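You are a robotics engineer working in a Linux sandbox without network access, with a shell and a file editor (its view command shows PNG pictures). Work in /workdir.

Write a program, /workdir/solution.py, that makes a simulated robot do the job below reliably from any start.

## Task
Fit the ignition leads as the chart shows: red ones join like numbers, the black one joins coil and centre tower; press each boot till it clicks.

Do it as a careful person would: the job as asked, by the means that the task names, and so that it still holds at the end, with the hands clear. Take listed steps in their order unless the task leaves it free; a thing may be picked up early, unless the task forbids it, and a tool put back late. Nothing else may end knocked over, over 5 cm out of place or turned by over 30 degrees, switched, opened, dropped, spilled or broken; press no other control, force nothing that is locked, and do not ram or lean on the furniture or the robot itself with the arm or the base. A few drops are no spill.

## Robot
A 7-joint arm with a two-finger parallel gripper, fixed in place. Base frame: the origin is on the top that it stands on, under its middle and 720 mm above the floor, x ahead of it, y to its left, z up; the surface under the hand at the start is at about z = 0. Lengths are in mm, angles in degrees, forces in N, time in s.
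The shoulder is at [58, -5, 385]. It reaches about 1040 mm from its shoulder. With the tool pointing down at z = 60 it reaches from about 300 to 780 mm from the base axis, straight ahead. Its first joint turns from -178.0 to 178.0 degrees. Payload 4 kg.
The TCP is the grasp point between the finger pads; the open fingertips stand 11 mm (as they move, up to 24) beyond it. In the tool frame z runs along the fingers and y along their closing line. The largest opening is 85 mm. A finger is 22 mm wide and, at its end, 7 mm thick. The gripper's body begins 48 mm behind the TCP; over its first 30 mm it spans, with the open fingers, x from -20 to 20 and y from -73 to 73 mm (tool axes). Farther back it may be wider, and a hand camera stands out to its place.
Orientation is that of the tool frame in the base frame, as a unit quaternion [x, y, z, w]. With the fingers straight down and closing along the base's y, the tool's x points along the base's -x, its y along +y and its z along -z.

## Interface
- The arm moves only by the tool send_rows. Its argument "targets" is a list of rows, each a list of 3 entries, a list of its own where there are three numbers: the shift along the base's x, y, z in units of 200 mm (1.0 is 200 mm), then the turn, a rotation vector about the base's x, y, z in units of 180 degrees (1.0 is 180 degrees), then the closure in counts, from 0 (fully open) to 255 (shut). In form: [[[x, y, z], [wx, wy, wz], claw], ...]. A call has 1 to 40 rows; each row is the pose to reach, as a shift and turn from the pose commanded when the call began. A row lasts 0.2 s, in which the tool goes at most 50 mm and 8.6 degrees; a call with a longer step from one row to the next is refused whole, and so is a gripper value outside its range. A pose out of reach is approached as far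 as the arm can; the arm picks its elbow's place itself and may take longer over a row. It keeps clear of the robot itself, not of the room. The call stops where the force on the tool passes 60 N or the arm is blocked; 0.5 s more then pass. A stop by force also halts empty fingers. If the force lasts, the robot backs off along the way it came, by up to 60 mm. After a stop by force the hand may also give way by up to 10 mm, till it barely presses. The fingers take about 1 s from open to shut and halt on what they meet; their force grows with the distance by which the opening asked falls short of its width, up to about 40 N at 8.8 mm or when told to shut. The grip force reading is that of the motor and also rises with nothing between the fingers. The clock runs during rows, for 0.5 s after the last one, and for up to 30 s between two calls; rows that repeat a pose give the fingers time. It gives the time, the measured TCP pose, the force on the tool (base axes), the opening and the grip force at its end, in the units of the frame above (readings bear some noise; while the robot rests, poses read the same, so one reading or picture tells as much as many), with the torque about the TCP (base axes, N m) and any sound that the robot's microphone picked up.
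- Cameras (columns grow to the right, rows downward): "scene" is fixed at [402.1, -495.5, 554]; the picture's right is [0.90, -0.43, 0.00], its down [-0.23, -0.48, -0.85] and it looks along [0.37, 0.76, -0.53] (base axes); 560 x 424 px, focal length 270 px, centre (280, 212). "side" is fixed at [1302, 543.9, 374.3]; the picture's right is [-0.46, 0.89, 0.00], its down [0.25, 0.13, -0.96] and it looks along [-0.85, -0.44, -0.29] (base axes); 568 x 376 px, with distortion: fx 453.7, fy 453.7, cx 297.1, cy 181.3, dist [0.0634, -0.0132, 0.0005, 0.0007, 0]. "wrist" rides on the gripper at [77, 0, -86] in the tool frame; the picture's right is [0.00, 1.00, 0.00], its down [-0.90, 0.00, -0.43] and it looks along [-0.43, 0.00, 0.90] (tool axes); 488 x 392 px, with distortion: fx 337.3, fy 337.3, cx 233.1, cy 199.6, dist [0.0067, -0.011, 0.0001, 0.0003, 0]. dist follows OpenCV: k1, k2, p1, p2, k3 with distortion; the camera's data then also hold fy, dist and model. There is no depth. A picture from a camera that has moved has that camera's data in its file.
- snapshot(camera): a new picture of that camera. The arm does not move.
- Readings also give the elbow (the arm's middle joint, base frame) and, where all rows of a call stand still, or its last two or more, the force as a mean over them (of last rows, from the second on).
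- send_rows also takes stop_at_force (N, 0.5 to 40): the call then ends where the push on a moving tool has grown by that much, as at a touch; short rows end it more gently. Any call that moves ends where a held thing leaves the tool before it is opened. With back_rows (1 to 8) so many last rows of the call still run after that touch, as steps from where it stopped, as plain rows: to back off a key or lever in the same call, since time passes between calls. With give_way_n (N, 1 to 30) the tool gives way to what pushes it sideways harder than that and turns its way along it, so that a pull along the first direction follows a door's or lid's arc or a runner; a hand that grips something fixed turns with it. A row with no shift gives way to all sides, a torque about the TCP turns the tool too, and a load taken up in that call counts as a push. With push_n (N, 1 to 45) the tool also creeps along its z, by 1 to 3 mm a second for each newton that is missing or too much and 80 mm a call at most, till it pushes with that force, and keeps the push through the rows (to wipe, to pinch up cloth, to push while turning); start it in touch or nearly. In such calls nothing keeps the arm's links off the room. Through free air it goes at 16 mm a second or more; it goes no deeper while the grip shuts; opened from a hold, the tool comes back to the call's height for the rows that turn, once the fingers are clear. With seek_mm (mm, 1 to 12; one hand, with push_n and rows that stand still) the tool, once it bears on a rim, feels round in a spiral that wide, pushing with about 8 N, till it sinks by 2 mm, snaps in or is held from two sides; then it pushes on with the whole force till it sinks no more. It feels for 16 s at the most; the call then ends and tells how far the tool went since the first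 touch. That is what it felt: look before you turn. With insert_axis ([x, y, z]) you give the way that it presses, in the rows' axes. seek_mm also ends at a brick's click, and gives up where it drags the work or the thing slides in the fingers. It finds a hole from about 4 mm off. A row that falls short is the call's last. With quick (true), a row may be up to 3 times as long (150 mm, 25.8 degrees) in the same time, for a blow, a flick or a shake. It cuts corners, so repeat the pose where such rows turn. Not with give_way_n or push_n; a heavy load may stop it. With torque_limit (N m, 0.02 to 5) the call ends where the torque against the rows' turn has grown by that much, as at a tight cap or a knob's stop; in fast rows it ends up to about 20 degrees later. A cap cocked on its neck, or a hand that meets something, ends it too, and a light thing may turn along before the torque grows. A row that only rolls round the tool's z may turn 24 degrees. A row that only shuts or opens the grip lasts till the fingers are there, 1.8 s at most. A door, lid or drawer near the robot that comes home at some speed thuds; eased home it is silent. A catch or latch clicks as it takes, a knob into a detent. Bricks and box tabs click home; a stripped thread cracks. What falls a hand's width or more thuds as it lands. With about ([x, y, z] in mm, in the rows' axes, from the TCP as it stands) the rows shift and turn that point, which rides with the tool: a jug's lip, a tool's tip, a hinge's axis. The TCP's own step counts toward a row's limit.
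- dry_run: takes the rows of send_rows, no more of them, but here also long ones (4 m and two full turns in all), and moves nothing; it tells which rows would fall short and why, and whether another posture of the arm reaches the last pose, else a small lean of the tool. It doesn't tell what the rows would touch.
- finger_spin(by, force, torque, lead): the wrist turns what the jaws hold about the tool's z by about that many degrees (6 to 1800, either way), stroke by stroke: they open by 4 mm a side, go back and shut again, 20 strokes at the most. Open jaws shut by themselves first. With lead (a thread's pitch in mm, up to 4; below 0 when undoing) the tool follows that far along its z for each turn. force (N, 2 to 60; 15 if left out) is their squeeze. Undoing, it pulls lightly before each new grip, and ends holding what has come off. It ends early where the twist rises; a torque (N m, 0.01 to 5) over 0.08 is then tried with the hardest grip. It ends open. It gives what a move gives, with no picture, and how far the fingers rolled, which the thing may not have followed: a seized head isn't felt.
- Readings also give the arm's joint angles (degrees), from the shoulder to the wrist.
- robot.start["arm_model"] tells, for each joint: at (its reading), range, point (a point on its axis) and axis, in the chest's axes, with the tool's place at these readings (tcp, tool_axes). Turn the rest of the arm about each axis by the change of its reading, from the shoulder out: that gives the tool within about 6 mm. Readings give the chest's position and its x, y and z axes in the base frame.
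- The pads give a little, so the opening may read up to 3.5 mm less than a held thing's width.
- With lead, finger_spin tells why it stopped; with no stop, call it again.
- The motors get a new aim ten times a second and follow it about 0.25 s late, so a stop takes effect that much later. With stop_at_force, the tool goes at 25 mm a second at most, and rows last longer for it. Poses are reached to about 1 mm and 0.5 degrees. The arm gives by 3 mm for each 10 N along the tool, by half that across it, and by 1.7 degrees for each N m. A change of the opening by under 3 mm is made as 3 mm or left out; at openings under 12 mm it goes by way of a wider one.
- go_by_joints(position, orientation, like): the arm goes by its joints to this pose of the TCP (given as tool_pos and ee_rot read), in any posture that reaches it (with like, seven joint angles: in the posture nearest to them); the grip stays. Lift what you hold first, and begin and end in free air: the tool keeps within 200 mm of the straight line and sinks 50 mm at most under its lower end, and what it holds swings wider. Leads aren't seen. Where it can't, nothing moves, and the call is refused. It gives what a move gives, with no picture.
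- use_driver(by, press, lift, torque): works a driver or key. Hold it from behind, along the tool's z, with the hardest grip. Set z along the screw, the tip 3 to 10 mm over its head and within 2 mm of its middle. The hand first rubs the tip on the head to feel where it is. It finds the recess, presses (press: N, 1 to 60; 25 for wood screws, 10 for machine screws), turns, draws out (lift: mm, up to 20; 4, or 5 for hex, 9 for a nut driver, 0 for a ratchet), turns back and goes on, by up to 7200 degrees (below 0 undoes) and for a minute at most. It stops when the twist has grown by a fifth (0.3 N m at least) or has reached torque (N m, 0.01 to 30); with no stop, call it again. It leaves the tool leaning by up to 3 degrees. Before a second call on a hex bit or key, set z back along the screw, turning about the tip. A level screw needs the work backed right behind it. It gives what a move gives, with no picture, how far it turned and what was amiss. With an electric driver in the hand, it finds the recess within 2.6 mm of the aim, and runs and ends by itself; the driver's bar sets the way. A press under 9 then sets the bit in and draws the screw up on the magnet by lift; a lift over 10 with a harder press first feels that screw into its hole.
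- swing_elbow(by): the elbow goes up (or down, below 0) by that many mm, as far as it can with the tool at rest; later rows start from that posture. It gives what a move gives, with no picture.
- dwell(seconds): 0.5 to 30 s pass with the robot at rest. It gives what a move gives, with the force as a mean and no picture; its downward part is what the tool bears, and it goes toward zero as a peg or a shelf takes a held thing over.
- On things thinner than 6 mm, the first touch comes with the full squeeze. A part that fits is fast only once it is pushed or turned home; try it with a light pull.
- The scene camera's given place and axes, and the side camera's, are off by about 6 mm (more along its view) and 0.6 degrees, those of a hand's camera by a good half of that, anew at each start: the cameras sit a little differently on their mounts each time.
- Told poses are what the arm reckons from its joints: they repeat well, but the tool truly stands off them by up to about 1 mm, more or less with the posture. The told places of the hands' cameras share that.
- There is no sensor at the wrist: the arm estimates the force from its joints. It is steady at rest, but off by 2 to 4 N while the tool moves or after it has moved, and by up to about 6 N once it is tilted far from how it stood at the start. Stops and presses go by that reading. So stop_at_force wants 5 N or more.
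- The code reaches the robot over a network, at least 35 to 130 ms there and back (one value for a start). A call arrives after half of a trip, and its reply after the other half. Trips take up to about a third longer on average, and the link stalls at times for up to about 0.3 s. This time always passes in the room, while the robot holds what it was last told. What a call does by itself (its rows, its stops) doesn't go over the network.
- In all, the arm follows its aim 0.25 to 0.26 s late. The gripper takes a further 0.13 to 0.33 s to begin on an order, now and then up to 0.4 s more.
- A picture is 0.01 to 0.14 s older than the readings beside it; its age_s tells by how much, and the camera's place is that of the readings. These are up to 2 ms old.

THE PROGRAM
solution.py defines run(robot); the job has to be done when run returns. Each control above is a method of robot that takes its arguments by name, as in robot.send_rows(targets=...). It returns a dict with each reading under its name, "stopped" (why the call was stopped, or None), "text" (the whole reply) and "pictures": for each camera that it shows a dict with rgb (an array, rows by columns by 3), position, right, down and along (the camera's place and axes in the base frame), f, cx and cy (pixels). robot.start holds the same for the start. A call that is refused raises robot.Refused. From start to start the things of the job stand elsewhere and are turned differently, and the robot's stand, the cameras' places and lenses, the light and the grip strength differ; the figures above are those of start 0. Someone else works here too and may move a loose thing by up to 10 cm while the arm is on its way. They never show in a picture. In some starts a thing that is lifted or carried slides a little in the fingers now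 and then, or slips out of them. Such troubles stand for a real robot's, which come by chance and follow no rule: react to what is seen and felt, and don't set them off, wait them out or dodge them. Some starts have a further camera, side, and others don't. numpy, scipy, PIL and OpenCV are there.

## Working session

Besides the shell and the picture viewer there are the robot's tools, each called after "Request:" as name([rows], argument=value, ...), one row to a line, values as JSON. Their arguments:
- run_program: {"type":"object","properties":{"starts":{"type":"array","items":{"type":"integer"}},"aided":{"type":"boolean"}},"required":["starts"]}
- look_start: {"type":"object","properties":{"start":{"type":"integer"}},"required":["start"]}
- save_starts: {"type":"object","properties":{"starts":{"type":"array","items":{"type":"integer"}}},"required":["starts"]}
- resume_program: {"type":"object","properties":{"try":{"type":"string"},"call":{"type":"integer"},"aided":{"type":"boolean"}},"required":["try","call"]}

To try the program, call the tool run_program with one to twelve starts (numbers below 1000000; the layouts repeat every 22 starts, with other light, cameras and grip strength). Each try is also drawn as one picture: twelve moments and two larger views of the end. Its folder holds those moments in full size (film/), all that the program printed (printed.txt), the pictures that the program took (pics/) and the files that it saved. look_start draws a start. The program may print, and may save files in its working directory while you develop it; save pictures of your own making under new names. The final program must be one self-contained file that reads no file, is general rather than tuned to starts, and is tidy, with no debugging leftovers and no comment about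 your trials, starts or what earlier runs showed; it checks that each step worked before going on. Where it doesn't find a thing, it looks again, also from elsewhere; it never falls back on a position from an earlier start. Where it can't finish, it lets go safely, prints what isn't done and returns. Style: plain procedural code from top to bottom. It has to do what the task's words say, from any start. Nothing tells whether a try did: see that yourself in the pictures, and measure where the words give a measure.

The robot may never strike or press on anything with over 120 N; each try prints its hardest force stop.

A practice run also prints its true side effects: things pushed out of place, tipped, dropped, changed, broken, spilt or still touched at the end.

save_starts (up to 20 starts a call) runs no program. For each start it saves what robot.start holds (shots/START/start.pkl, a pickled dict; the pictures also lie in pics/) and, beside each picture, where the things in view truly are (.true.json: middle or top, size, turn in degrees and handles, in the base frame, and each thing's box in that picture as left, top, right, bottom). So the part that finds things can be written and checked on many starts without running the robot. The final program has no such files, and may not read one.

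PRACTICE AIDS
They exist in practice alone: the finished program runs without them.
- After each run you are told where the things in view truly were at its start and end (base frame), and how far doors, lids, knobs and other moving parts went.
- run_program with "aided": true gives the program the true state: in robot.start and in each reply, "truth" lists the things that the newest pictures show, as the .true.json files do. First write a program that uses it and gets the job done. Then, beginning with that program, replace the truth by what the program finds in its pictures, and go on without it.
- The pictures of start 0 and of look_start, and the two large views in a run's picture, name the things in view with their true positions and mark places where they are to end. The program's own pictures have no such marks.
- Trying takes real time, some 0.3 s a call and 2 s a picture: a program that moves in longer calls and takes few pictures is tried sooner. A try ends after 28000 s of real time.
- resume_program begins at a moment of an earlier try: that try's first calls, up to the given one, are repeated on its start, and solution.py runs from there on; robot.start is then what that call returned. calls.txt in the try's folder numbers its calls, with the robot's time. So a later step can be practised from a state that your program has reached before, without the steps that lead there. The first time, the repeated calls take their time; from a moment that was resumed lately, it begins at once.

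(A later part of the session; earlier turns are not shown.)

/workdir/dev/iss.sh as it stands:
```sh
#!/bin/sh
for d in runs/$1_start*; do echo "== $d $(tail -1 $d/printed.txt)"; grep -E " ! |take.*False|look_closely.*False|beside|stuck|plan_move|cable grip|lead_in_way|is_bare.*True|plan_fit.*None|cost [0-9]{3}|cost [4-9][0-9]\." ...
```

Request:
run_program(starts=[188,210,197,219,194,196,177,178,182,186,187,195], aided=true)

```text
start 188: the program ran to its end; ended at 1212 s after 582 calls; force stops 0; side effects: none; picture: runs/022_start188/film.png
truly, at the start (base frame, mm): red ignition lead middle [398.0, 132.0, 4.0]; red lead boot middle [649.0, 155.0, 8.0], turned -85.0 degrees; red lead boot middle [147.0, 109.0, 8.0], turned -88.0 degrees; red ignition lead middle [531.0, 63.0, 11.0]; red lead boot middle [776.0, 106.0, 8.0], turned 90.0 degrees; red lead boot middle [300.0, -32.0, 18.0], turned -64.0 degrees; red ignition lead middle [484.0, 79.0, 4.0]; red lead boot middle [736.0, 75.0, 8.0], turned -91.0 degrees; red lead boot middle [232.0, 83.0, 8.0], turned -91.0 degrees; red ignition lead middle [651.0, 2.0, 4.0]; red lead boot middle [901.0, -27.0, 8.0], turned -96.0 degrees; red lead boot middle [400.0, 28.0, 8.0], turned -95.0 degrees; black ignition lead middle [407.0, -38.0, 10.0]; black lead boot middle [562.0, -61.0, 16.0], turned 83.0 degrees; black lead boot middle [251.0, -18.0, 8.0], turned -97.0 degrees; lead chart middle [496.0, -307.0, 133.0], turned 173.0 degrees
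truly, at the end (base frame, mm): red ignition lead middle [481.0, -130.0, 238.0]; red lead boot middle [554.0, -106.0, 100.0], turned -68.0 degrees; red lead boot middle [406.0, -130.0, 120.0], turned 30.0 degrees; red ignition lead middle [541.0, -128.0, 236.0]; red lead boot middle [626.0, -106.0, 99.0], turned -113.0 degrees; red lead boot middle [453.0, -129.0, 119.0], turned 52.0 degrees; red ignition lead middle [554.0, -101.0, 222.0]; red lead boot middle [698.0, -106.0, 99.0], turned -113.0 degrees; red lead boot middle [407.0, -83.0, 119.0], turned 100.0 degrees; red ignition lead middle [612.0, -98.0, 215.0]; red lead boot middle [770.0, -106.0, 99.0], turned -58.0 degrees; red lead boot middle [453.0, -82.0, 119.0], turned 41.0 degrees; black ignition lead middle [360.0, -103.0, 210.0]; black lead boot middle [285.0, -105.0, 135.0], turned 25.0 degrees; black lead boot middle [429.0, -106.0, 128.0], turned 143.0 degrees
All five leads are fitted.
fitted 10 misses 3 time 1212.3

start 210: the program ran to its end; ended at 1411 s after 622 calls; force stops 0; side effects: none; picture: runs/022_start210/film.png
truly, at the start (base frame, mm): red ignition lead middle [398.0, 132.0, 4.0]; red lead boot middle [649.0, 155.0, 8.0], turned -85.0 degrees; red lead boot middle [147.0, 109.0, 8.0], turned -88.0 degrees; red ignition lead middle [531.0, 63.0, 11.0]; red lead boot middle [776.0, 106.0, 8.0], turned 90.0 degrees; red lead boot middle [300.0, -32.0, 18.0], turned -64.0 degrees; red ignition lead middle [484.0, 79.0, 4.0]; red lead boot middle [736.0, 75.0, 8.0], turned -91.0 degrees; red lead boot middle [232.0, 83.0, 8.0], turned -91.0 degrees; red ignition lead middle [651.0, 2.0, 4.0]; red lead boot middle [901.0, -27.0, 8.0], turned -96.0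 degrees; red lead boot middle [400.0, 28.0, 8.0], turned -95.0 degrees; black ignition lead middle [407.0, -38.0, 10.0]; black lead boot middle [562.0, -61.0, 16.0], turned 83.0 degrees; black lead boot middle [251.0, -18.0, 8.0], turned -97.0 degrees; lead chart middle [496.0, -307.0, 133.0], turned 173.0 degrees
truly, at the end (base frame, mm): red ignition lead middle [482.0, -127.0, 238.0]; red lead boot middle [554.0, -106.0, 100.0], turned -68.0 degrees; red lead boot middle [407.0, -129.0, 119.0], turned -2.0 degrees; red ignition lead middle [541.0, -127.0, 236.0]; red lead boot middle [626.0, -106.0, 99.0], turned -113.0 degrees; red lead boot middle [453.0, -129.0, 119.0], turned 52.0 degrees; red ignition lead middle [554.0, -101.0, 222.0]; red lead boot middle [698.0, -106.0, 99.0], turned -113.0 degrees; red lead boot middle [407.0, -83.0, 119.0], turned 100.0 degrees; red ignition lead middle [612.0, -99.0, 215.0]; red lead boot middle [770.0, -106.0, 99.0], turned -58.0 degrees; red lead boot middle [453.0, -83.0, 119.0], turned 35.0 degrees; black ignition lead middle [358.0, -110.0, 210.0]; black lead boot middle [285.0, -106.0, 135.0], turned -64.0 degrees; black lead boot middle [430.0, -106.0, 127.0], turned 141.0 degrees
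All five leads are fitted.
fitted 10 misses 4 time 1410.6

start 197: the program ran to its end; ended at 1150 s after 511 calls; force stops 0; side effects: none; picture: runs/022_start197/film.png
truly, at the start (base frame, mm): red ignition lead middle [484.0, 276.0, 9.0]; red lead boot middle [272.0, 141.0, 9.0], turned 125.0 degrees; red lead boot middle [711.0, 385.0, 8.0], turned -66.0 degrees; red ignition lead middle [452.0, 133.0, 4.0]; red lead boot middle [287.0, -58.0, 8.0], turned 139.0 degrees; red lead boot middle [624.0, 316.0, 8.0], turned 133.0 degrees; red ignition lead middle [519.0, 273.0, 4.0]; red lead boot middle [346.0, 90.0, 8.0], turned 132.0 degrees; red lead boot middle [692.0, 455.0, 8.0], turned 131.0 degrees; red ignition lead middle [367.0, 211.0, 4.0]; red lead boot middle [178.0, 44.0, 8.0], turned 131.0 degrees; red lead boot middle [559.0, 375.0, 8.0], turned 130.0 degrees; black ignition lead middle [509.0, 365.0, 5.0]; black lead boot middle [393.0, 259.0, 8.0], turned 132.0 degrees; black lead boot middle [625.0, 470.0, 8.0], turned 132.0 degrees; lead chart middle [148.0, 462.0, 133.0], turned 40.0 degrees
truly, at the end (base frame, mm): red ignition lead middle [307.0, 336.0, 237.0]; red lead boot middle [260.0, 269.0, 101.0], turned -133.0 degrees; red lead boot middle [366.0, 408.0, 119.0], turned 118.0 degrees; red ignition lead middle [342.0, 393.0, 236.0]; red lead boot middle [311.0, 320.0, 99.0], turned 138.0 degrees; red lead boot middle [399.0, 441.0, 119.0], turned -107.0 degrees; red ignition lead middle [313.0, 313.0, 221.0]; red lead boot middle [209.0, 218.0, 100.0], turned -116.0 degrees; red lead boot middle [431.0, 407.0, 119.0], turned -12.0 degrees; red ignition lead middle [275.0, 273.0, 215.0];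 red lead boot middle [158.0, 167.0, 99.0], turned 167.0 degrees; red lead boot middle [399.0, 374.0, 119.0], turned -91.0 degrees; black ignition lead middle [447.0, 461.0, 210.0]; black lead boot middle [501.0, 510.0, 135.0], turned -178.0 degrees; black lead boot middle [399.0, 408.0, 127.0], turned -11.0 degrees
All five leads are fitted.
fitted 10 misses 2 time 1149.6

start 219: the program ran to its end; ended at 1145 s after 515 calls; force stops 0; side effects: none; picture: runs/022_start219/film.png
truly, at the start (base frame, mm): red ignition lead middle [484.0, 276.0, 9.0]; red lead boot middle [272.0, 141.0, 9.0], turned 125.0 degrees; red lead boot middle [711.0, 385.0, 8.0], turned -66.0 degrees; red ignition lead middle [452.0, 133.0, 4.0]; red lead boot middle [287.0, -58.0, 8.0], turned 139.0 degrees; red lead boot middle [624.0, 316.0, 8.0], turned 133.0 degrees; red ignition lead middle [519.0, 273.0, 4.0]; red lead boot middle [346.0, 90.0, 8.0], turned 132.0 degrees; red lead boot middle [692.0, 455.0, 8.0], turned 131.0 degrees; red ignition lead middle [367.0, 211.0, 4.0]; red lead boot middle [178.0, 44.0, 8.0], turned 131.0 degrees; red lead boot middle [559.0, 375.0, 8.0], turned 130.0 degrees; black ignition lead middle [509.0, 365.0, 5.0]; black lead boot middle [393.0, 259.0, 8.0], turned 132.0 degrees; black lead boot middle [625.0, 470.0, 8.0], turned 132.0 degrees; lead chart middle [148.0, 462.0, 133.0], turned 40.0 degrees
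truly, at the end (base frame, mm): red ignition lead middle [316.0, 315.0, 223.0]; red lead boot middle [209.0, 218.0, 99.0], turned 67.0 degrees; red lead boot middle [432.0, 407.0, 119.0], turned 12.0 degrees; red ignition lead middle [345.0, 392.0, 236.0]; red lead boot middle [310.0, 320.0, 100.0], turned 138.0 degrees; red lead boot middle [399.0, 441.0, 119.0], turned -147.0 degrees; red ignition lead middle [275.0, 273.0, 215.0]; red lead boot middle [158.0, 167.0, 99.0], turned 167.0 degrees; red lead boot middle [399.0, 374.0, 119.0], turned -93.0 degrees; red ignition lead middle [305.0, 346.0, 236.0]; red lead boot middle [260.0, 269.0, 100.0], turned 157.0 degrees; red lead boot middle [366.0, 408.0, 119.0], turned -119.0 degrees; black ignition lead middle [447.0, 463.0, 210.0]; black lead boot middle [501.0, 509.0, 135.0], turned -170.0 degrees; black lead boot middle [399.0, 408.0, 127.0], turned -31.0 degrees
All five leads are fitted.
fitted 10 misses 2 time 1144.7

start 194: the program ran to its end; ended at 1175 s after 523 calls; force stops 0; side effects: none; picture: runs/022_start194/film.png
truly, at the start (base frame, mm): red ignition lead middle [603.0, -102.0, 4.0]; red lead boot middle [783.0, -278.0, 8.0], turned -134.0 degrees; red lead boot middle [423.0, 74.0, 8.0], turned -134.0 degrees; red ignition lead middle [629.0, -194.0, 4.0]; red lead boot middle [812.0, -367.0, 8.0], turned -134.0 degrees; red lead boot middle [447.0, -20.0, 8.0], turned -134.0 degrees; red ignition lead middle [475.0, -158.0, 4.0]; red lead boot middle [636.0, -352.0, 8.0], turned -140.0 degrees; red lead boot middle [322.0, 42.0, 8.0], turned -143.0 degrees; red ignition lead middle [549.0, -216.0, 8.0]; red lead boot middle [738.0, -383.0, 8.0],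 turned -133.0 degrees; red lead boot middle [345.0, -71.0, 23.0], turned -110.0 degrees; black ignition lead middle [431.0, -162.0, 5.0]; black lead boot middle [546.0, -269.0, 8.0], turned -133.0 degrees; black lead boot middle [316.0, -55.0, 8.0], turned -133.0 degrees; lead chart middle [336.0, -466.0, 133.0], turned 134.0 degrees
truly, at the end (base frame, mm): red ignition lead middle [392.0, -290.0, 237.0]; red lead boot middle [458.0, -325.0, 99.0], turned -123.0 degrees; red lead boot middle [337.0, -238.0, 119.0], turned -16.0 degrees; red ignition lead middle [505.0, -360.0, 215.0]; red lead boot middle [610.0, -478.0, 99.0], turned -91.0 degrees; red lead boot middle [404.0, -238.0, 119.0], turned -49.0 degrees; red ignition lead middle [460.0, -321.0, 221.0]; red lead boot middle [559.0, -427.0, 99.0], turned -101.0 degrees; red lead boot middle [370.0, -205.0, 119.0], turned -2.0 degrees; red ignition lead middle [436.0, -330.0, 236.0]; red lead boot middle [509.0, -376.0, 99.0], turned -109.0 degrees; red lead boot middle [370.0, -271.0, 119.0], turned 8.0 degrees; black ignition lead middle [318.0, -190.0, 210.0]; black lead boot middle [268.0, -135.0, 135.0], turned -117.0 degrees; black lead boot middle [370.0, -238.0, 127.0], turned 110.0 degrees
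All five leads are fitted.
fitted 10 misses 1 time 1174.9

start 196: the program ran to its end; ended at 1681 s after 743 calls; force stops 0; side effects: none; picture: runs/022_start196/film.png
truly, at the start (base frame, mm): red ignition lead middle [553.0, 19.0, -9.0]; red lead boot middle [739.0, -16.0, -137.0], turned -35.0 degrees; red lead boot middle [324.0, 94.0, 8.0], turned 66.0 degrees; red ignition lead middle [721.0, -224.0, 8.0]; red lead boot middle [885.0, -415.0, 8.0], turned -136.0 degrees; red lead boot middle [594.0, -11.0, 24.0], turned -146.0 degrees; red ignition lead middle [616.0, -99.0, 4.0]; red lead boot middle [811.0, -258.0, 8.0], turned -128.0 degrees; red lead boot middle [422.0, 62.0, 8.0], turned -130.0 degrees; red ignition lead middle [625.0, -227.0, 4.0]; red lead boot middle [804.0, -404.0, 8.0], turned -135.0 degrees; red lead boot middle [446.0, -49.0, 8.0], turned -135.0 degrees; black ignition lead middle [459.0, -105.0, 5.0]; black lead boot middle [560.0, -225.0, 8.0], turned -140.0 degrees; black lead boot middle [358.0, 16.0, 8.0], turned -140.0 degrees; lead chart middle [405.0, -452.0, 133.0], turned 134.0 degrees
truly, at the end (base frame, mm): red ignition lead middle [508.0, -276.0, 221.0]; red lead boot middle [595.0, -392.0, 99.0], turned 119.0 degrees; red lead boot middle [406.0, -170.0, 119.0], turned -7.0 degrees; red ignition lead middle [435.0, -259.0, 237.0]; red lead boot middle [494.0, -290.0, 99.0], turned -27.0 degrees; red lead boot middle [373.0, -202.0, 119.0], turned 63.0 degrees; red ignition lead middle [549.0, -321.0, 214.0]; red lead boot middle [439.0, -202.0, 119.0], turned -123.0 degrees; red lead boot middle [646.0, -443.0, 99.0], turned -143.0 degrees; red ignition lead middle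 [474.0, -292.0, 236.0]; red lead boot middle [544.0, -341.0, 99.0], turned -113.0 degrees; red lead boot middle [406.0, -235.0, 119.0], turned -62.0 degrees; black ignition lead middle [355.0, -153.0, 210.0]; black lead boot middle [304.0, -100.0, 135.0], turned -15.0 degrees; black lead boot middle [405.0, -202.0, 127.0], turned 58.0 degrees
All five leads are fitted.
fitted 10 misses 6 time 1681.0

start 177: the program ran to its end; ended at 1185 s after 542 calls; force stops 0; side effects: none; picture: runs/022_start177/film.png
truly, at the start (base frame, mm): red ignition lead middle [556.0, -132.0, 4.0]; red lead boot middle [734.0, -311.0, 8.0], turned -135.0 degrees; red lead boot middle [378.0, 46.0, 8.0], turned -135.0 degrees; red ignition lead middle [592.0, -225.0, 4.0]; red lead boot middle [771.0, -401.0, 8.0], turned -134.0 degrees; red lead boot middle [411.0, -49.0, 8.0], turned -134.0 degrees; red ignition lead middle [463.0, -135.0, 4.0]; red lead boot middle [638.0, -317.0, 8.0], turned -136.0 degrees; red lead boot middle [288.0, 46.0, 8.0], turned -136.0 degrees; red ignition lead middle [526.0, -256.0, 4.0]; red lead boot middle [701.0, -437.0, 8.0], turned -136.0 degrees; red lead boot middle [350.0, -75.0, 8.0], turned -136.0 degrees; black ignition lead middle [368.0, -162.0, 5.0]; black lead boot middle [480.0, -273.0, 8.0], turned -135.0 degrees; black lead boot middle [257.0, -52.0, 8.0], turned -135.0 degrees
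truly, at the end (base frame, mm): red ignition lead middle [399.0, -366.0, 236.0]; red lead boot middle [473.0, -412.0, 99.0], turned -110.0 degrees; red lead boot middle [335.0, -306.0, 119.0], turned -52.0 degrees; red ignition lead middle [356.0, -326.0, 237.0]; red lead boot middle [423.0, -361.0, 99.0], turned -122.0 degrees; red lead boot middle [302.0, -273.0, 119.0], turned -2.0 degrees; red ignition lead middle [469.0, -397.0, 215.0]; red lead boot middle [575.0, -513.0, 99.0], turned -93.0 degrees; red lead boot middle [368.0, -273.0, 119.0], turned -12.0 degrees; red ignition lead middle [426.0, -357.0, 221.0]; red lead boot middle [524.0, -462.0, 99.0], turned -102.0 degrees; red lead boot middle [335.0, -240.0, 119.0], turned 11.0 degrees; black ignition lead middle [282.0, -224.0, 210.0]; black lead boot middle [334.0, -273.0, 127.0], turned -89.0 degrees; black lead boot middle [233.0, -171.0, 135.0], turned -179.0 degrees
All five leads are fitted.
fitted 10 misses 2 time 1184.8

start 178: the program ran to its end; ended at 1091 s after 494 calls; force stops 0; side effects: none; picture: runs/022_start178/film.png
truly, at the start (base frame, mm): red ignition lead middle [577.0, -151.0, 4.0]; red lead boot middle [757.0, -327.0, 8.0], turned -134.0 degrees; red lead boot middle [397.0, 26.0, 8.0], turned -134.0 degrees; red ignition lead middle [574.0, -244.0, 6.0]; red lead boot middle [684.0, -464.0, 23.0], turned -142.0 degrees; red lead boot middle [414.0, -51.0, 8.0], turned -137.0 degrees; red ignition lead middle [435.0, -186.0, 10.0]; red lead boot middle [611.0, -366.0, 9.0], turned 52.0 degrees; red lead boot middle [271.0, 4.0, 8.0], turned -140.0 degrees; red ignition lead middle [530.0, -295.0, 4.0]; red lead boot middle [700.0,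 -482.0, 8.0], turned -138.0 degrees; red lead boot middle [358.0, -112.0, 8.0], turned -137.0 degrees; black ignition lead middle [376.0, -175.0, 5.0]; black lead boot middle [489.0, -285.0, 8.0], turned -134.0 degrees; black lead boot middle [263.0, -66.0, 8.0], turned -134.0 degrees; lead chart middle [246.0, -480.0, 133.0], turned 136.0 degrees
truly, at the end (base frame, mm): red ignition lead middle [355.0, -327.0, 237.0]; red lead boot middle [423.0, -361.0, 99.0], turned -123.0 degrees; red lead boot middle [302.0, -273.0, 119.0], turned -40.0 degrees; red ignition lead middle [404.0, -368.0, 237.0]; red lead boot middle [474.0, -412.0, 99.0], turned -139.0 degrees; red lead boot middle [335.0, -306.0, 119.0], turned 129.0 degrees; red ignition lead middle [430.0, -358.0, 222.0]; red lead boot middle [525.0, -463.0, 99.0], turned -127.0 degrees; red lead boot middle [335.0, -240.0, 119.0], turned 158.0 degrees; red ignition lead middle [470.0, -398.0, 215.0]; red lead boot middle [575.0, -513.0, 99.0], turned -92.0 degrees; red lead boot middle [368.0, -274.0, 119.0], turned -13.0 degrees; black ignition lead middle [286.0, -224.0, 210.0]; black lead boot middle [233.0, -170.0, 135.0], turned -69.0 degrees; black lead boot middle [335.0, -273.0, 127.0], turned 89.0 degrees
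All five leads are fitted.
fitted 10 misses 1 time 1090.8

start 182: the program ran to its end; ended at 1330 s after 581 calls; force stops 0; side effects: none; picture: runs/022_start182/film.png
truly, at the start (base frame, mm): red ignition lead middle [627.0, 158.0, 4.0]; red lead boot middle [465.0, -36.0, 8.0], turned 140.0 degrees; red lead boot middle [789.0, 351.0, 8.0], turned 140.0 degrees; red ignition lead middle [525.0, 68.0, 4.0]; red lead boot middle [357.0, -120.0, 8.0], turned 138.0 degrees; red lead boot middle [692.0, 257.0, 8.0], turned 138.0 degrees; red ignition lead middle [613.0, 272.0, 4.0]; red lead boot middle [450.0, 80.0, 8.0], turned 140.0 degrees; red lead boot middle [777.0, 464.0, 8.0], turned 140.0 degrees; red ignition lead middle [437.0, 100.0, 4.0]; red lead boot middle [268.0, -88.0, 8.0], turned 138.0 degrees; red lead boot middle [605.0, 287.0, 8.0], turned 138.0 degrees; black ignition lead middle [579.0, 301.0, 5.0]; black lead boot middle [470.0, 188.0, 8.0], turned 136.0 degrees; black lead boot middle [688.0, 414.0, 8.0], turned 136.0 degrees
truly, at the end (base frame, mm): red ignition lead middle [384.0, 247.0, 222.0]; red lead boot middle [280.0, 147.0, 99.0], turned 118.0 degrees; red lead boot middle [502.0, 337.0, 119.0], turned -45.0 degrees; red ignition lead middle [376.0, 274.0, 236.0]; red lead boot middle [331.0, 198.0, 100.0], turned 147.0 degrees; red lead boot middle [436.0, 337.0, 119.0], turned -115.0 degrees; red ignition lead middle [344.0, 204.0, 216.0]; red lead boot middle [229.0, 96.0, 100.0], turned 158.0 degrees; red lead boot middle [469.0, 304.0, 119.0], turned -78.0 degrees; red ignition lead middle [416.0, 316.0, 238.0]; red lead boot middle [382.0, 249.0, 100.0], turned 147.0 degrees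; red lead boot middle [469.0, 370.0, 119.0], turned -106.0 degrees; black ignition lead middle [517.0, 396.0, 209.0]; black lead boot middle [572.0, 439.0, 135.0], turned 128.0 degrees; black lead boot middle [469.0, 337.0, 127.0], turned 26.0 degrees
All five leads are fitted.
fitted 10 misses 3 time 1330.4

start 186: the program ran to its end; ended at 1224 s after 526 calls; force stops 0; side effects: none; picture: runs/022_start186/film.png
truly, at the start (base frame, mm): red ignition lead middle [617.0, 151.0, 4.0]; red lead boot middle [448.0, -35.0, 8.0], turned 138.0 degrees; red lead boot middle [787.0, 338.0, 8.0], turned 138.0 degrees; red ignition lead middle [423.0, 72.0, 4.0]; red lead boot middle [200.0, -43.0, 8.0], turned 113.0 degrees; red lead boot middle [635.0, 208.0, 8.0], turned 125.0 degrees; red ignition lead middle [583.0, 239.0, 6.0]; red lead boot middle [437.0, 33.0, 10.0], turned 134.0 degrees; red lead boot middle [729.0, 444.0, 8.0], turned 142.0 degrees; red ignition lead middle [465.0, 150.0, 7.0]; red lead boot middle [257.0, 7.0, 9.0], turned -50.0 degrees; red lead boot middle [678.0, 284.0, 9.0], turned 117.0 degrees; black ignition lead middle [549.0, 272.0, 5.0]; black lead boot middle [440.0, 160.0, 8.0], turned 136.0 degrees; black lead boot middle [659.0, 385.0, 8.0], turned 136.0 degrees; lead chart middle [286.0, 456.0, 133.0], turned 50.0 degrees
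truly, at the end (base frame, mm): red ignition lead middle [417.0, 315.0, 237.0]; red lead boot middle [382.0, 249.0, 99.0], turned 148.0 degrees; red lead boot middle [469.0, 370.0, 119.0], turned -107.0 degrees; red ignition lead middle [348.0, 199.0, 215.0]; red lead boot middle [229.0, 96.0, 100.0], turned -158.0 degrees; red lead boot middle [470.0, 303.0, 119.0], turned -158.0 degrees; red ignition lead middle [389.0, 241.0, 221.0]; red lead boot middle [280.0, 148.0, 100.0], turned -83.0 degrees; red lead boot middle [503.0, 336.0, 119.0], turned -67.0 degrees; red ignition lead middle [375.0, 274.0, 236.0]; red lead boot middle [331.0, 198.0, 99.0], turned 144.0 degrees; red lead boot middle [436.0, 337.0, 119.0], turned -126.0 degrees; black ignition lead middle [517.0, 391.0, 210.0]; black lead boot middle [572.0, 439.0, 135.0], turned 149.0 degrees; black lead boot middle [469.0, 337.0, 127.0], turned 24.0 degrees
All five leads are fitted.
fitted 10 misses 3 time 1224.4

start 187: the program ran to its end; ended at 1162 s after 538 calls; force stops 0; side effects: none; picture: runs/022_start187/film.png
truly, at the start (base frame, mm): red ignition lead middle [657.0, 180.0, 4.0]; red lead boot middle [494.0, -12.0, 8.0], turned 140.0 degrees; red lead boot middle [820.0, 372.0, 8.0], turned 140.0 degrees; red ignition lead middle [530.0, 106.0, 4.0]; red lead boot middle [354.0, -74.0, 8.0], turned 136.0 degrees; red lead boot middle [706.0, 286.0, 8.0], turned 136.0 degrees; red ignition lead middle [588.0, 214.0, 4.0]; red lead boot middle [420.0, 26.0, 8.0], turned 138.0 degrees; red lead boot middle [756.0, 402.0, 8.0], turned 138.0 degrees; red ignition lead middle [451.0, 107.0, 4.0]; red lead boot middle [271.0, -69.0, 8.0], turned 134.0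 degrees; red lead boot middle [624.0, 290.0, 8.0], turned 140.0 degrees; black ignition lead middle [563.0, 283.0, 5.0]; black lead boot middle [461.0, 164.0, 8.0], turned 139.0 degrees; black lead boot middle [666.0, 402.0, 8.0], turned 139.0 degrees
truly, at the end (base frame, mm): red ignition lead middle [386.0, 248.0, 222.0]; red lead boot middle [280.0, 147.0, 101.0], turned 157.0 degrees; red lead boot middle [502.0, 337.0, 119.0], turned -94.0 degrees; red ignition lead middle [377.0, 272.0, 236.0]; red lead boot middle [331.0, 198.0, 100.0], turned 147.0 degrees; red lead boot middle [436.0, 337.0, 119.0], turned -129.0 degrees; red ignition lead middle [344.0, 203.0, 215.0]; red lead boot middle [229.0, 96.0, 99.0], turned 157.0 degrees; red lead boot middle [469.0, 304.0, 119.0], turned -91.0 degrees; red ignition lead middle [415.0, 313.0, 237.0]; red lead boot middle [381.0, 249.0, 99.0], turned 147.0 degrees; red lead boot middle [469.0, 370.0, 119.0], turned -67.0 degrees; black ignition lead middle [518.0, 395.0, 209.0]; black lead boot middle [572.0, 439.0, 135.0], turned 179.0 degrees; black lead boot middle [469.0, 337.0, 127.0], turned -20.0 degrees
All five leads are fitted.
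fitted 10 misses 2 time 1161.7

start 195: the program ran to its end; ended at 1131 s after 494 calls; force stops 0; side effects: none; picture: runs/022_start195/film.png
truly, at the start (base frame, mm): red ignition lead middle [553.0, -181.0, 4.0]; red lead boot middle [730.0, -360.0, 8.0], turned -135.0 degrees; red lead boot middle [375.0, -1.0, 8.0], turned -135.0 degrees; red ignition lead middle [573.0, -291.0, 4.0]; red lead boot middle [745.0, -476.0, 8.0], turned -137.0 degrees; red lead boot middle [407.0, -102.0, 8.0], turned -141.0 degrees; red ignition lead middle [356.0, -186.0, 7.0]; red lead boot middle [570.0, -320.0, 8.0], turned 61.0 degrees; red lead boot middle [146.0, -47.0, 9.0], turned -127.0 degrees; red ignition lead middle [449.0, -217.0, 4.0]; red lead boot middle [579.0, -432.0, 8.0], turned -145.0 degrees; red lead boot middle [310.0, -7.0, 8.0], turned -140.0 degrees; black ignition lead middle [393.0, -261.0, 5.0]; black lead boot middle [506.0, -371.0, 8.0], turned -135.0 degrees; black lead boot middle [278.0, -154.0, 8.0], turned -132.0 degrees; lead chart middle [208.0, -532.0, 133.0], turned 133.0 degrees
truly, at the end (base frame, mm): red ignition lead middle [321.0, -360.0, 237.0]; red lead boot middle [387.0, -396.0, 99.0], turned -133.0 degrees; red lead boot middle [267.0, -308.0, 119.0], turned -14.0 degrees; red ignition lead middle [363.0, -401.0, 236.0]; red lead boot middle [438.0, -447.0, 99.0], turned -123.0 degrees; red lead boot middle [299.0, -341.0, 120.0], turned -37.0 degrees; red ignition lead middle [393.0, -395.0, 223.0]; red lead boot middle [489.0, -498.0, 99.0], turned -136.0 degrees; red lead boot middle [300.0, -276.0, 119.0], turned 158.0 degrees; red ignition lead middle [432.0, -433.0, 215.0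]; red lead boot middle [540.0, -548.0, 99.0], turned -100.0 degrees; red lead boot middle [332.0, -309.0, 119.0], turned -3.0 degrees; black ignition lead middle [235.0, -261.0, 207.0]; black lead boot middle [299.0, -308.0, 127.0], turned -122.0 degrees; black lead boot middle [198.0, -206.0, 135.0], turned 83.0 degrees
All five leads are fitted.
fitted 10 misses 0 time 1130.6
```

```bash
cd /workdir && mkdir -p dev/src_v6 && cp src/* dev/src_v6/ && sh dev/iss.sh 022 190
```

```text
== runs/022_start177 fitted 10 misses 2 time 1184.8
 308.3   ! stopped in row 1: FORCE [] [ 0.   1.7 -0.7] [-2.4 89.9 50.9 46.   5.1 82.7 64.1] [-200.5  -20.7  102.3]
 310.6   ! stopped in row 1: FORCE [] [ 2.8 -3.7 -1.8] [ 0.2 88.6 50.8 52.   5.6 78.4 62.7] [-190.8  -20.2  102.6]
 574.7 take [pic 51] False w 6.8 miss [ 0.3  0.3 -0.5] held [12.6 -0.  32.1] 34.8
== runs/022_start178 fitted 10 misses 1 time 1090.8
 275.7   ! stopped in row 3: FORCE [] [1.5 0.9 1.7] [  6.5  97.   71.   62.5 -34.6  25.7 -49.9] [-372.4 -106.7   41.3]
 275.7 take [pic 29] False w 30.4 miss [11.1 -0.7 -8.5] held [ 9.4 -0.  34. ] 45.0
== runs/022_start182 fitted 10 misses 3 time 1330.4
 184.3 take [pic 21] False w 23.7 miss [ 1.  -2.5 -3.3] held [ 9.8  0.  33.8] 45.3
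 246.4   ! stopped in row 2: the held thing left the tool [] [1.8 0.7 0.7] [ 18.   70.8 -22.9  90.4 -28.5 -28.3 -48.4] [ 171.6 -121.7   31.8]
 246.4 take [pic 26] False w 0.0 miss [-0.6  0.5  0.1] held [ 4.1  0.  37.1] 55.2
 273.7 plan_fit [pic 30] tower 4 mouth [ 210. -125.   -1.] slant 35 roll -18 depth 6.5 open 23 head 50 trail -171 e00 long 0 grasp 89.9 cost 102.5
 298.9 plan_fit [pic 36] tower 4 mouth [ 210. -125.   -1.] slant 55 roll 0 depth 6.5 open 30 head 50 trail -171 e00 long 0 grasp 77.5 cost 84.7
 298.9 plan_move [pic 36] cost 2.6 red grip [115. -35. 136.] z [ 0.2  0.7 -0.7] end [101. -90. 149.] tail [190. -93.  32.]
 327.0   cable grip w 5.5 [pic 37]
== runs/022_start186 fitted 10 misses 3 time 1224.4
 267.9   ! stopped in row 4: FORCE [] [-0.9  0.5  4.6] [  47.6   77.6   47.5  109.4  -37.9   64.1 -110.1] [-377.7  -87.9   34.4]
 267.9 take [pic 29] False w 30.8 miss [ 4.9  0.6 -4.7] held [12.  0. 32.] 35.3
 299.7 lead_in_way [pic 33] black [array([ 193., -101.,    8.]), array([-171., -105.,    8.])]
 299.7 plan_move [pic 33] cost 9.8 black grip [  96. -132.   25.] z [ 0.2  0.1 -1. ] end [-142. -230.   36.] tail [-115. -124.    5.]
 327.7   cable grip w 6.0 [pic 34]
 619.2   ! stopped in row 2: the held thing left the tool [] [-0.4  1.   1.2] [ 12.   67.1 -19.7  80.6 -47.   13.3  74.9] [161.  -87.5  56.2]
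== runs/022_start187 fitted 10 misses 2 time 1161.7
 171.4 take [pic 21] False w 0.0 miss [1.8 2.2 2.4] held [ 7.3 -0.  32.8] 45.0
 238.5 take [pic 28] False w 13.6 miss [-0.6 -0.8 -1.3] held [ 5.1  0.  36.9] 55.0
 267.4 plan_fit [pic 32] tower 4 mouth [ 191. -145.    6.] slant 35 roll -26 depth 6.5 open 30 head 50 trail -171 e00 long 0 grasp 29.2 cost 40.1
== runs/022_start188 fitted 10 misses 3 time 1212.3
 192.8 press [pic 22] beside 1.4:-2,0,5 4.2:-2,0,10
 198.5 press [pic 23] beside 2.6:0,0,2 3.4:0,0,9
 331.8 plan_fit [pic 36] tower 3 mouth [185. -74.   6.] slant 55 roll -34 depth 6.5 open 30 head 50 trail -172 e00 long 0 grasp 24.2 cost 41.3
 374.3 look_closely [pic 42] False score 0.73 moved [0. 0. 0.] open 30 err [-2.4  3.8  1.1] tilt 48 true 50
 397.1 plan_fit [pic 46] tower 3 mouth [185. -75.   6.] slant 55 roll -41 depth 6.5 open 30 head 50 trail -172 e00 long 0 grasp 40.5 cost 56.2
 408.6 plan_fit [pic 49] tower 3 mouth [185. -74.   6.] slant 45 roll -33 depth 6.5 open 30 head 50 trail -172 e00 long 0 grasp 42.7 cost 58.1
 408.6 plan_move [pic 49] cost 2.4 red grip [ 50. -37. 133.] z [-0.2  0.9 -0.5] end [   2. -151.  146.] tail [153. -70.  48.]
 434.8   cable grip w 5.6 [pic 50]
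 587.8 plan_fit [pic 65] centre tower mouth [203. -91.   8.] slant 25 roll -12 depth 4.5 open 30 head 70 trail -165 e11 long 0 grasp 26.3 cost 133.9
 702.5 plan_fit [pic 76] None
 720.0 plan_fit [pic 82] None
== runs/022_start194 fitted 10 misses 1 time 1174.9
 317.9   ! stopped in row 1: FORCE [] [-1.9  0.7  1.6] [ 6.9 96.8 57.8 45.3  5.7 83.2 64. ] [-196.8  -22.4  100.2]
 320.4   ! stopped in row 1: FORCE [] [ 1.3 -4.7 -0.7] [10.1 95.5 57.3 52.8  6.  77.2 62.5] [-187.4  -19.5   99.6]
 486.6   ! stopped in row 4: FORCE [] [-1.1  0.3  4.3] [ -9.9  58.9  26.4 100.8 -65.2  18.9  40.5] [-144.7 -102.8   31.6]
 486.6 take [pic 43] False w 30.1 miss [ 2.1 -0.2 -4.1] held [ 8.7 -0.  34.8] 45.3
 809.0   ! stopped in row 1: FORCE [] [-1.7  0.   1.4] [-14.2  77.7  19.2  42.7  25.9  75.1  65.6] [-269.   -18.8  106.6]
 811.5   ! stopped in row 1: FORCE [] [ 2.7 -4.3 -1. ] [-13.5  74.6  19.   49.8  26.3  70.   63.8] [-259.7  -15.8  105.7]
1017.8   ! stopped in row 1: FORCE [] [-1.1 -1.4  2.4] [-11.1  86.8  56.9  30.3 -13.   73.   89.1] [-338.1  -17.1  105.8]
1020.2   ! stopped in row 1: FORCE [] [ 0.8 -2.4  2.9] [ -7.5  84.5  56.5  40.5 -12.6  65.4  89.8] [-328.9  -13.1  105.3]
== runs/022_start195 fitted 10 misses 0 time 1130.6
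 648.2 press [pic 62] beside -1.1:0,0,13
 652.9 press [pic 63] beside -1.3:0,0,11
 979.7   ! stopped in row 1: FORCE [] [ 1.7 -0.4  1.7] [-25.3  82.2  42.5  27.7  -7.3  74.8  90.4] [-341.3  -17.5  110.8]
 982.2   ! stopped in row 1: FORCE [] [ 3.2 -2.9 -1.4] [-22.5  79.   42.3  37.8  -6.8  67.4  90.7] [-332.8  -15.4  110.1]
== runs/022_start196 fitted 10 misses 6 time 1681.0
  53.8 lead_in_way [pic 13] red [array([-513., -187.,    8.]), array([  25., -279.,   25.])]
  53.8 plan_move [pic 13] cost 3.6 red grip [-234. -198.   24.] z [ 0. -0. -1.] end [ -65. -110.   36.] tail [ -25. -256.   22.]
  83.9   cable grip w 6.0 [pic 14]
 126.5 plan_fit [pic 18] plug 4 mouth [-449. -139.    8.] slant 45 roll 0 depth 6.5 open 30 head 90 trail -30 e00 long 0 grasp 43.0 cost 43.6
 918.3 plan_fit [pic 100] None
 937.5 plan_fit [pic 106] None
 949.3 plan_fit [pic 110] None
 971.2 plan_fit [pic 116] None
 971.2 plan_move [pic 116] cost 3.6 red grip [   7. -262.   71.] z [-0.   0.2 -1. ] end [-199. -123.   84.] tail [   6. -333.  -55.]
 994.8   cable grip w 5.5 [pic 117]
1039.0   ! None ['row 7 (row 7: joint 6, 7 at its end ; short by 8.0 mm and 2.0 degrees)'] [-0.5  0.4 -1.1] [  -3.2   74.4  105.3   39.6  -87.5  117.5 -175.2] [-186.3 -144.5  294.9]
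1049.9   ! None ['row 5 (row 5: joint 7 at its end ; short by 16.0 mm and 4.0 degrees)'] [ 1.6  0.4 -1.3] [  -6.4   75.1   93.2   27.9  -83.1  111.5 -175.6] [-204.3 -179.1  252.5]
1062.4   ! None ['row 9 (row 9: joint 6, 7 at its end ; short by 7.0 mm and 2.0 degrees)'] [ 0.4  0.6 -0.3] [  -1.5   70.2  103.3   47.1  -79.   117.6 -175.5] [-170.6 -110.1  330.8]
1073.1   ! None ['row 4 (row 4: joint 7 at its end ; short by 3.0 mm and 0.0 degrees)'] [ 0.2  0.3 -1.2] [ -13.3   79.4   78.4    7.   -76.4  107.3 -175.6] [-213.  -219.2  193.2]
1076.7   ! None ['row 5 (row 5: joint 7 at its end ; short by 18.0 mm and 5.0 degrees)'] [ 0.1  1.2 -0.7] [  -4.2   77.1  103.1   30.2  -92.2  114.2 -175. ] [-195.4 -193.1  255.2]
1395.1 plan_fit [pic 153] None
1395.1 plan_move [pic 153] cost 2.6 red grip [ -56. -235.  101.] z [-0.7  0.3 -0.7] end [-201. -149.  112.] tail [ -74. -332.  -53.]
1418.1   cable grip w 5.5 [pic 154]
1528.6   ! stopped in row 5: the held thing left the tool [] [ 0.7 -2.7 -0.7] [-1.7 71.7 21.5 50.  10.5 37.   3.3] [-328.3 -257.6  110.1]
== runs/022_start197 fitted 10 misses 2 time 1149.6
 138.0 plan_fit [pic 18] tower 4 mouth [ 165. -237.    8.] slant 45 roll -27 depth 6.5 open 30 head 50 trail -171 e00 long 0 grasp 42.7 cost 56.0
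 152.5 plan_fit [pic 21] tower 4 mouth [ 166. -237.    7.] slant 55 roll 9 depth 6.5 open 30 head 50 trail -171 e00 long 0 grasp 44.5 cost 55.8
 152.5 plan_move [pic 21] cost 8.5 red grip [  83. -138.  131.] z [ 0.2  0.9 -0.4] end [  91. -126.  144.] tail [ 142. -209.   42.]
 179.4   cable grip w 5.4 [pic 22]
 320.1 lead_in_way [pic 33] red [array([ 228., -245.,    8.]), array([-302.,  -94.,    8.])]
 320.1 plan_move [pic 33] cost 9.6 red grip [   1. -156.   31.] z [-0.  0. -1.] end [ -48. -220.   36.] tail [-253. -103.    8.]
 348.3   cable grip w 6.1 [pic 34]
== runs/022_start210 fitted 10 misses 4 time 1410.6
 201.1   ! stopped in row 3: the held thing left the tool ['heard: thud'] [ 0.9 -0.5  1.3] [32.5 63.4 44.8 96.1 -4.9 61.4 56.5] [ 12.2  10.8 134. ]
 208.4 press [pic 22] stuck 0.9:-1,0,6 7.8:0,0,0 10.2:1,1,3 11.9:4,3,9 13.0:2,2,16 13.1:1,2,24 13.1:0,3,34 13.2:-1,3,44
 235.4 plan_fit [pic 26] None
 260.9 plan_fit [pic 32] tower 4 mouth [250. 155.   7.] slant 35 roll -55 depth 4.5 open 30 head 110 trail -171 e00 long 0 grasp 45102.6 cost 55530.2
 260.9 plan_move [pic 32] cost 3.6 red grip [ 43.  69. 171.] z [-0.2 -0.1 -1. ] end [  14. -114.  181.] tail [216. 137.  33.]
 292.1   cable grip w 5.5 [pic 33]
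 583.5   ! stopped in row 3: FORCE [] [ 2.2 -0.5  2.4] [ 23.2  58.5  14.  121.2   1.1  33.8 114.5] [161.3 -86.8  40.5]
 583.5 take [pic 59] False w 30.0 miss [ 5.5  1.4 -7.2] held [ 9.   0.  34.4] 45.1
 611.2 plan_fit [pic 63] tower 3 mouth [190. -74.   7.] slant 35 roll -36 depth 6.5 open 30 head 50 trail -172 e00 long 0 grasp 33.9 cost 54.6
 622.3 plan_fit [pic 66] tower 3 mouth [191. -74.   7.] slant 35 roll -42 depth 6.5 open 30 head 50 trail -172 e00 long 0 grasp 36.9 cost 56.6
 622.3 plan_move [pic 66] cost 2.5 red grip [ 23. -31. 149.] z [-0.2  0.8 -0.5] end [ -21. -136.  161.] tail [157. -64.  35.]
 647.8   cable grip w 5.5 [pic 67]
 799.6 plan_fit [pic 82] centre tower mouth [-153.  -47.   15.] slant 35 roll 24 depth 4.5 open 30 head 110 trail -165 e01 long 0 grasp 40.2 cost 56.2
== runs/022_start219 fitted 10 misses 2 time 1144.7
 231.8 lead_in_way [pic 26] red [array([ 227., -246.,    8.]), array([-303.,  -94.,    9.])]
 231.8 plan_move [pic 26] cost 9.5 red grip [ -39. -144.   28.] z [ 0. -0. -1.] end [ -65. -220.   36.] tail [-253. -103.    9.]
 257.4   ! stopped in row 5: FORCE [] [1.1 1.4 0.1] [36.8 55.7  4.5 98.9 -9.2 22.9  3.1] [ -38.6 -143.2   28.6]
 260.2   cable grip w 6.4 [pic 27]
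 435.6   ! stopped in row 2: the held thing left the tool [] [ 0.3 -0.2 -0.7] [ 32.3  76.7   7.8  32.1 -19.   77.   -8. ] [ 147.8 -160.7   77.2]
```

```bash
cd /workdir && grep -n -B6 -A6 "308.3" runs/022_start177/dev.txt | cut -c1-260; echo; awk '$0 ~ /30[0-9]\.[0-9]|31[0-9]\.[0-9]/' runs/022_start177/calls.txt | cut -c1-260 | head -40
```

```text
29- 228.7 plan_fit [pic 25, cpu 0.8] plug 3 mouth [-333. -255.    8.] slant 25 roll 0 depth 6.5 open 30 head 90 trail -31 e00 long 0 grasp 2.0 cost 6.2
30- 257.3 look_closely [pic 28, cpu 0.6] True score 0.93 moved [-0.7  0.4 -0. ] open 30 err [-2.1 -0.6  0.5] tilt 90 true 90
31- 264.1 take [pic 28, cpu 0.0] True w 16.3 miss [-0.1 -0.5 -0.4] held [16.8  0.  28.9] 24.9
32- 281.5   above [pic 29]  w 16.8 true-model centre [ 0.1 -0.3  0.7] tilt 1
33- 293.4 press [pic 29, cpu 0.0] home 3.3:0,0,0 6.3:-1,2,1 8.5:-1,3,4 12.3:-1,3,5 13.4:-1,2,10 14.6:-1,2,14 19.6:0,2,12*
34- 301.7   ! None ['out of reach, approached as far as the arm can: row 3 (row 3: joint 4 at its end (1 is at the shoulder); short by 6.0 mm and 0.0 degrees)'] [ 1.7 -1.4 -1.5] [-10.3  96.1  51.8   4.    5.7 113.9  67.2] [-222.9 -116.1  152.8]
35: 308.3   ! stopped in row 1: the force on the tool changed by as much as was asked; the commanded pose now lies on the row's line, as far along as the tool got [] [ 0.   1.7 -0.7] [-2.4 89.9 50.9 46.   5.1 82.7 64.1] [-200.5  -20.7  102.3]
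36- 310.6   ! stopped in row 1: the force on the tool changed by as much as was asked; the commanded pose now lies on the row's line, as far along as the tool got [] [ 2.8 -3.7 -1.8] [ 0.2 88.6 50.8 52.   5.6 78.4 62.7] [-190.8  -20.2  102.6]
37- 317.6   ! None ['out of reach, approached as far as the arm can: row 2 (row 2: joint 4 at its end (1 is at the shoulder); short by 22.0 mm and 0.0 degrees)'] [ 1.4 -1.1 -1.3] [ -8.8  99.3  50.1   3.4   5.  114.5  63.6] [-201.6 -130.7  113.9]
38- 318.4   ! None ['out of reach, approached as far as the arm can: row 1 (row 1: joint 4 at its end (1 is at the shoulder); short by 19.0 mm and 0.0 degrees)'] [ 1.7 -0.5 -1.2] [ -9.   99.3  50.1   2.8   5.1 114.9  63.7] [-202.3 -131.5  115.8]
39- 342.1 read_scene [pic 33, cpu 4.3] scene 3 high 577
40-        red -328 plug 3 0.80 [-196.   -0.   75.] z-1.00 |  0.83 [ 119. -206.    7.] z-0.60
41-        red 4  0.94 [-270. -182.    8.] z0.00 |  0.92 [ 282. -193.    8.] z0.00

136 301.7 s send_rows
137 306.9 s send_rows
138 308.3 s send_rows
139 309.3 s send_rows
140 310.6 s send_rows
141 311.6 s send_rows
142 315.9 s send_rows
143 317.6 s send_rows
144 318.4 s send_rows
```

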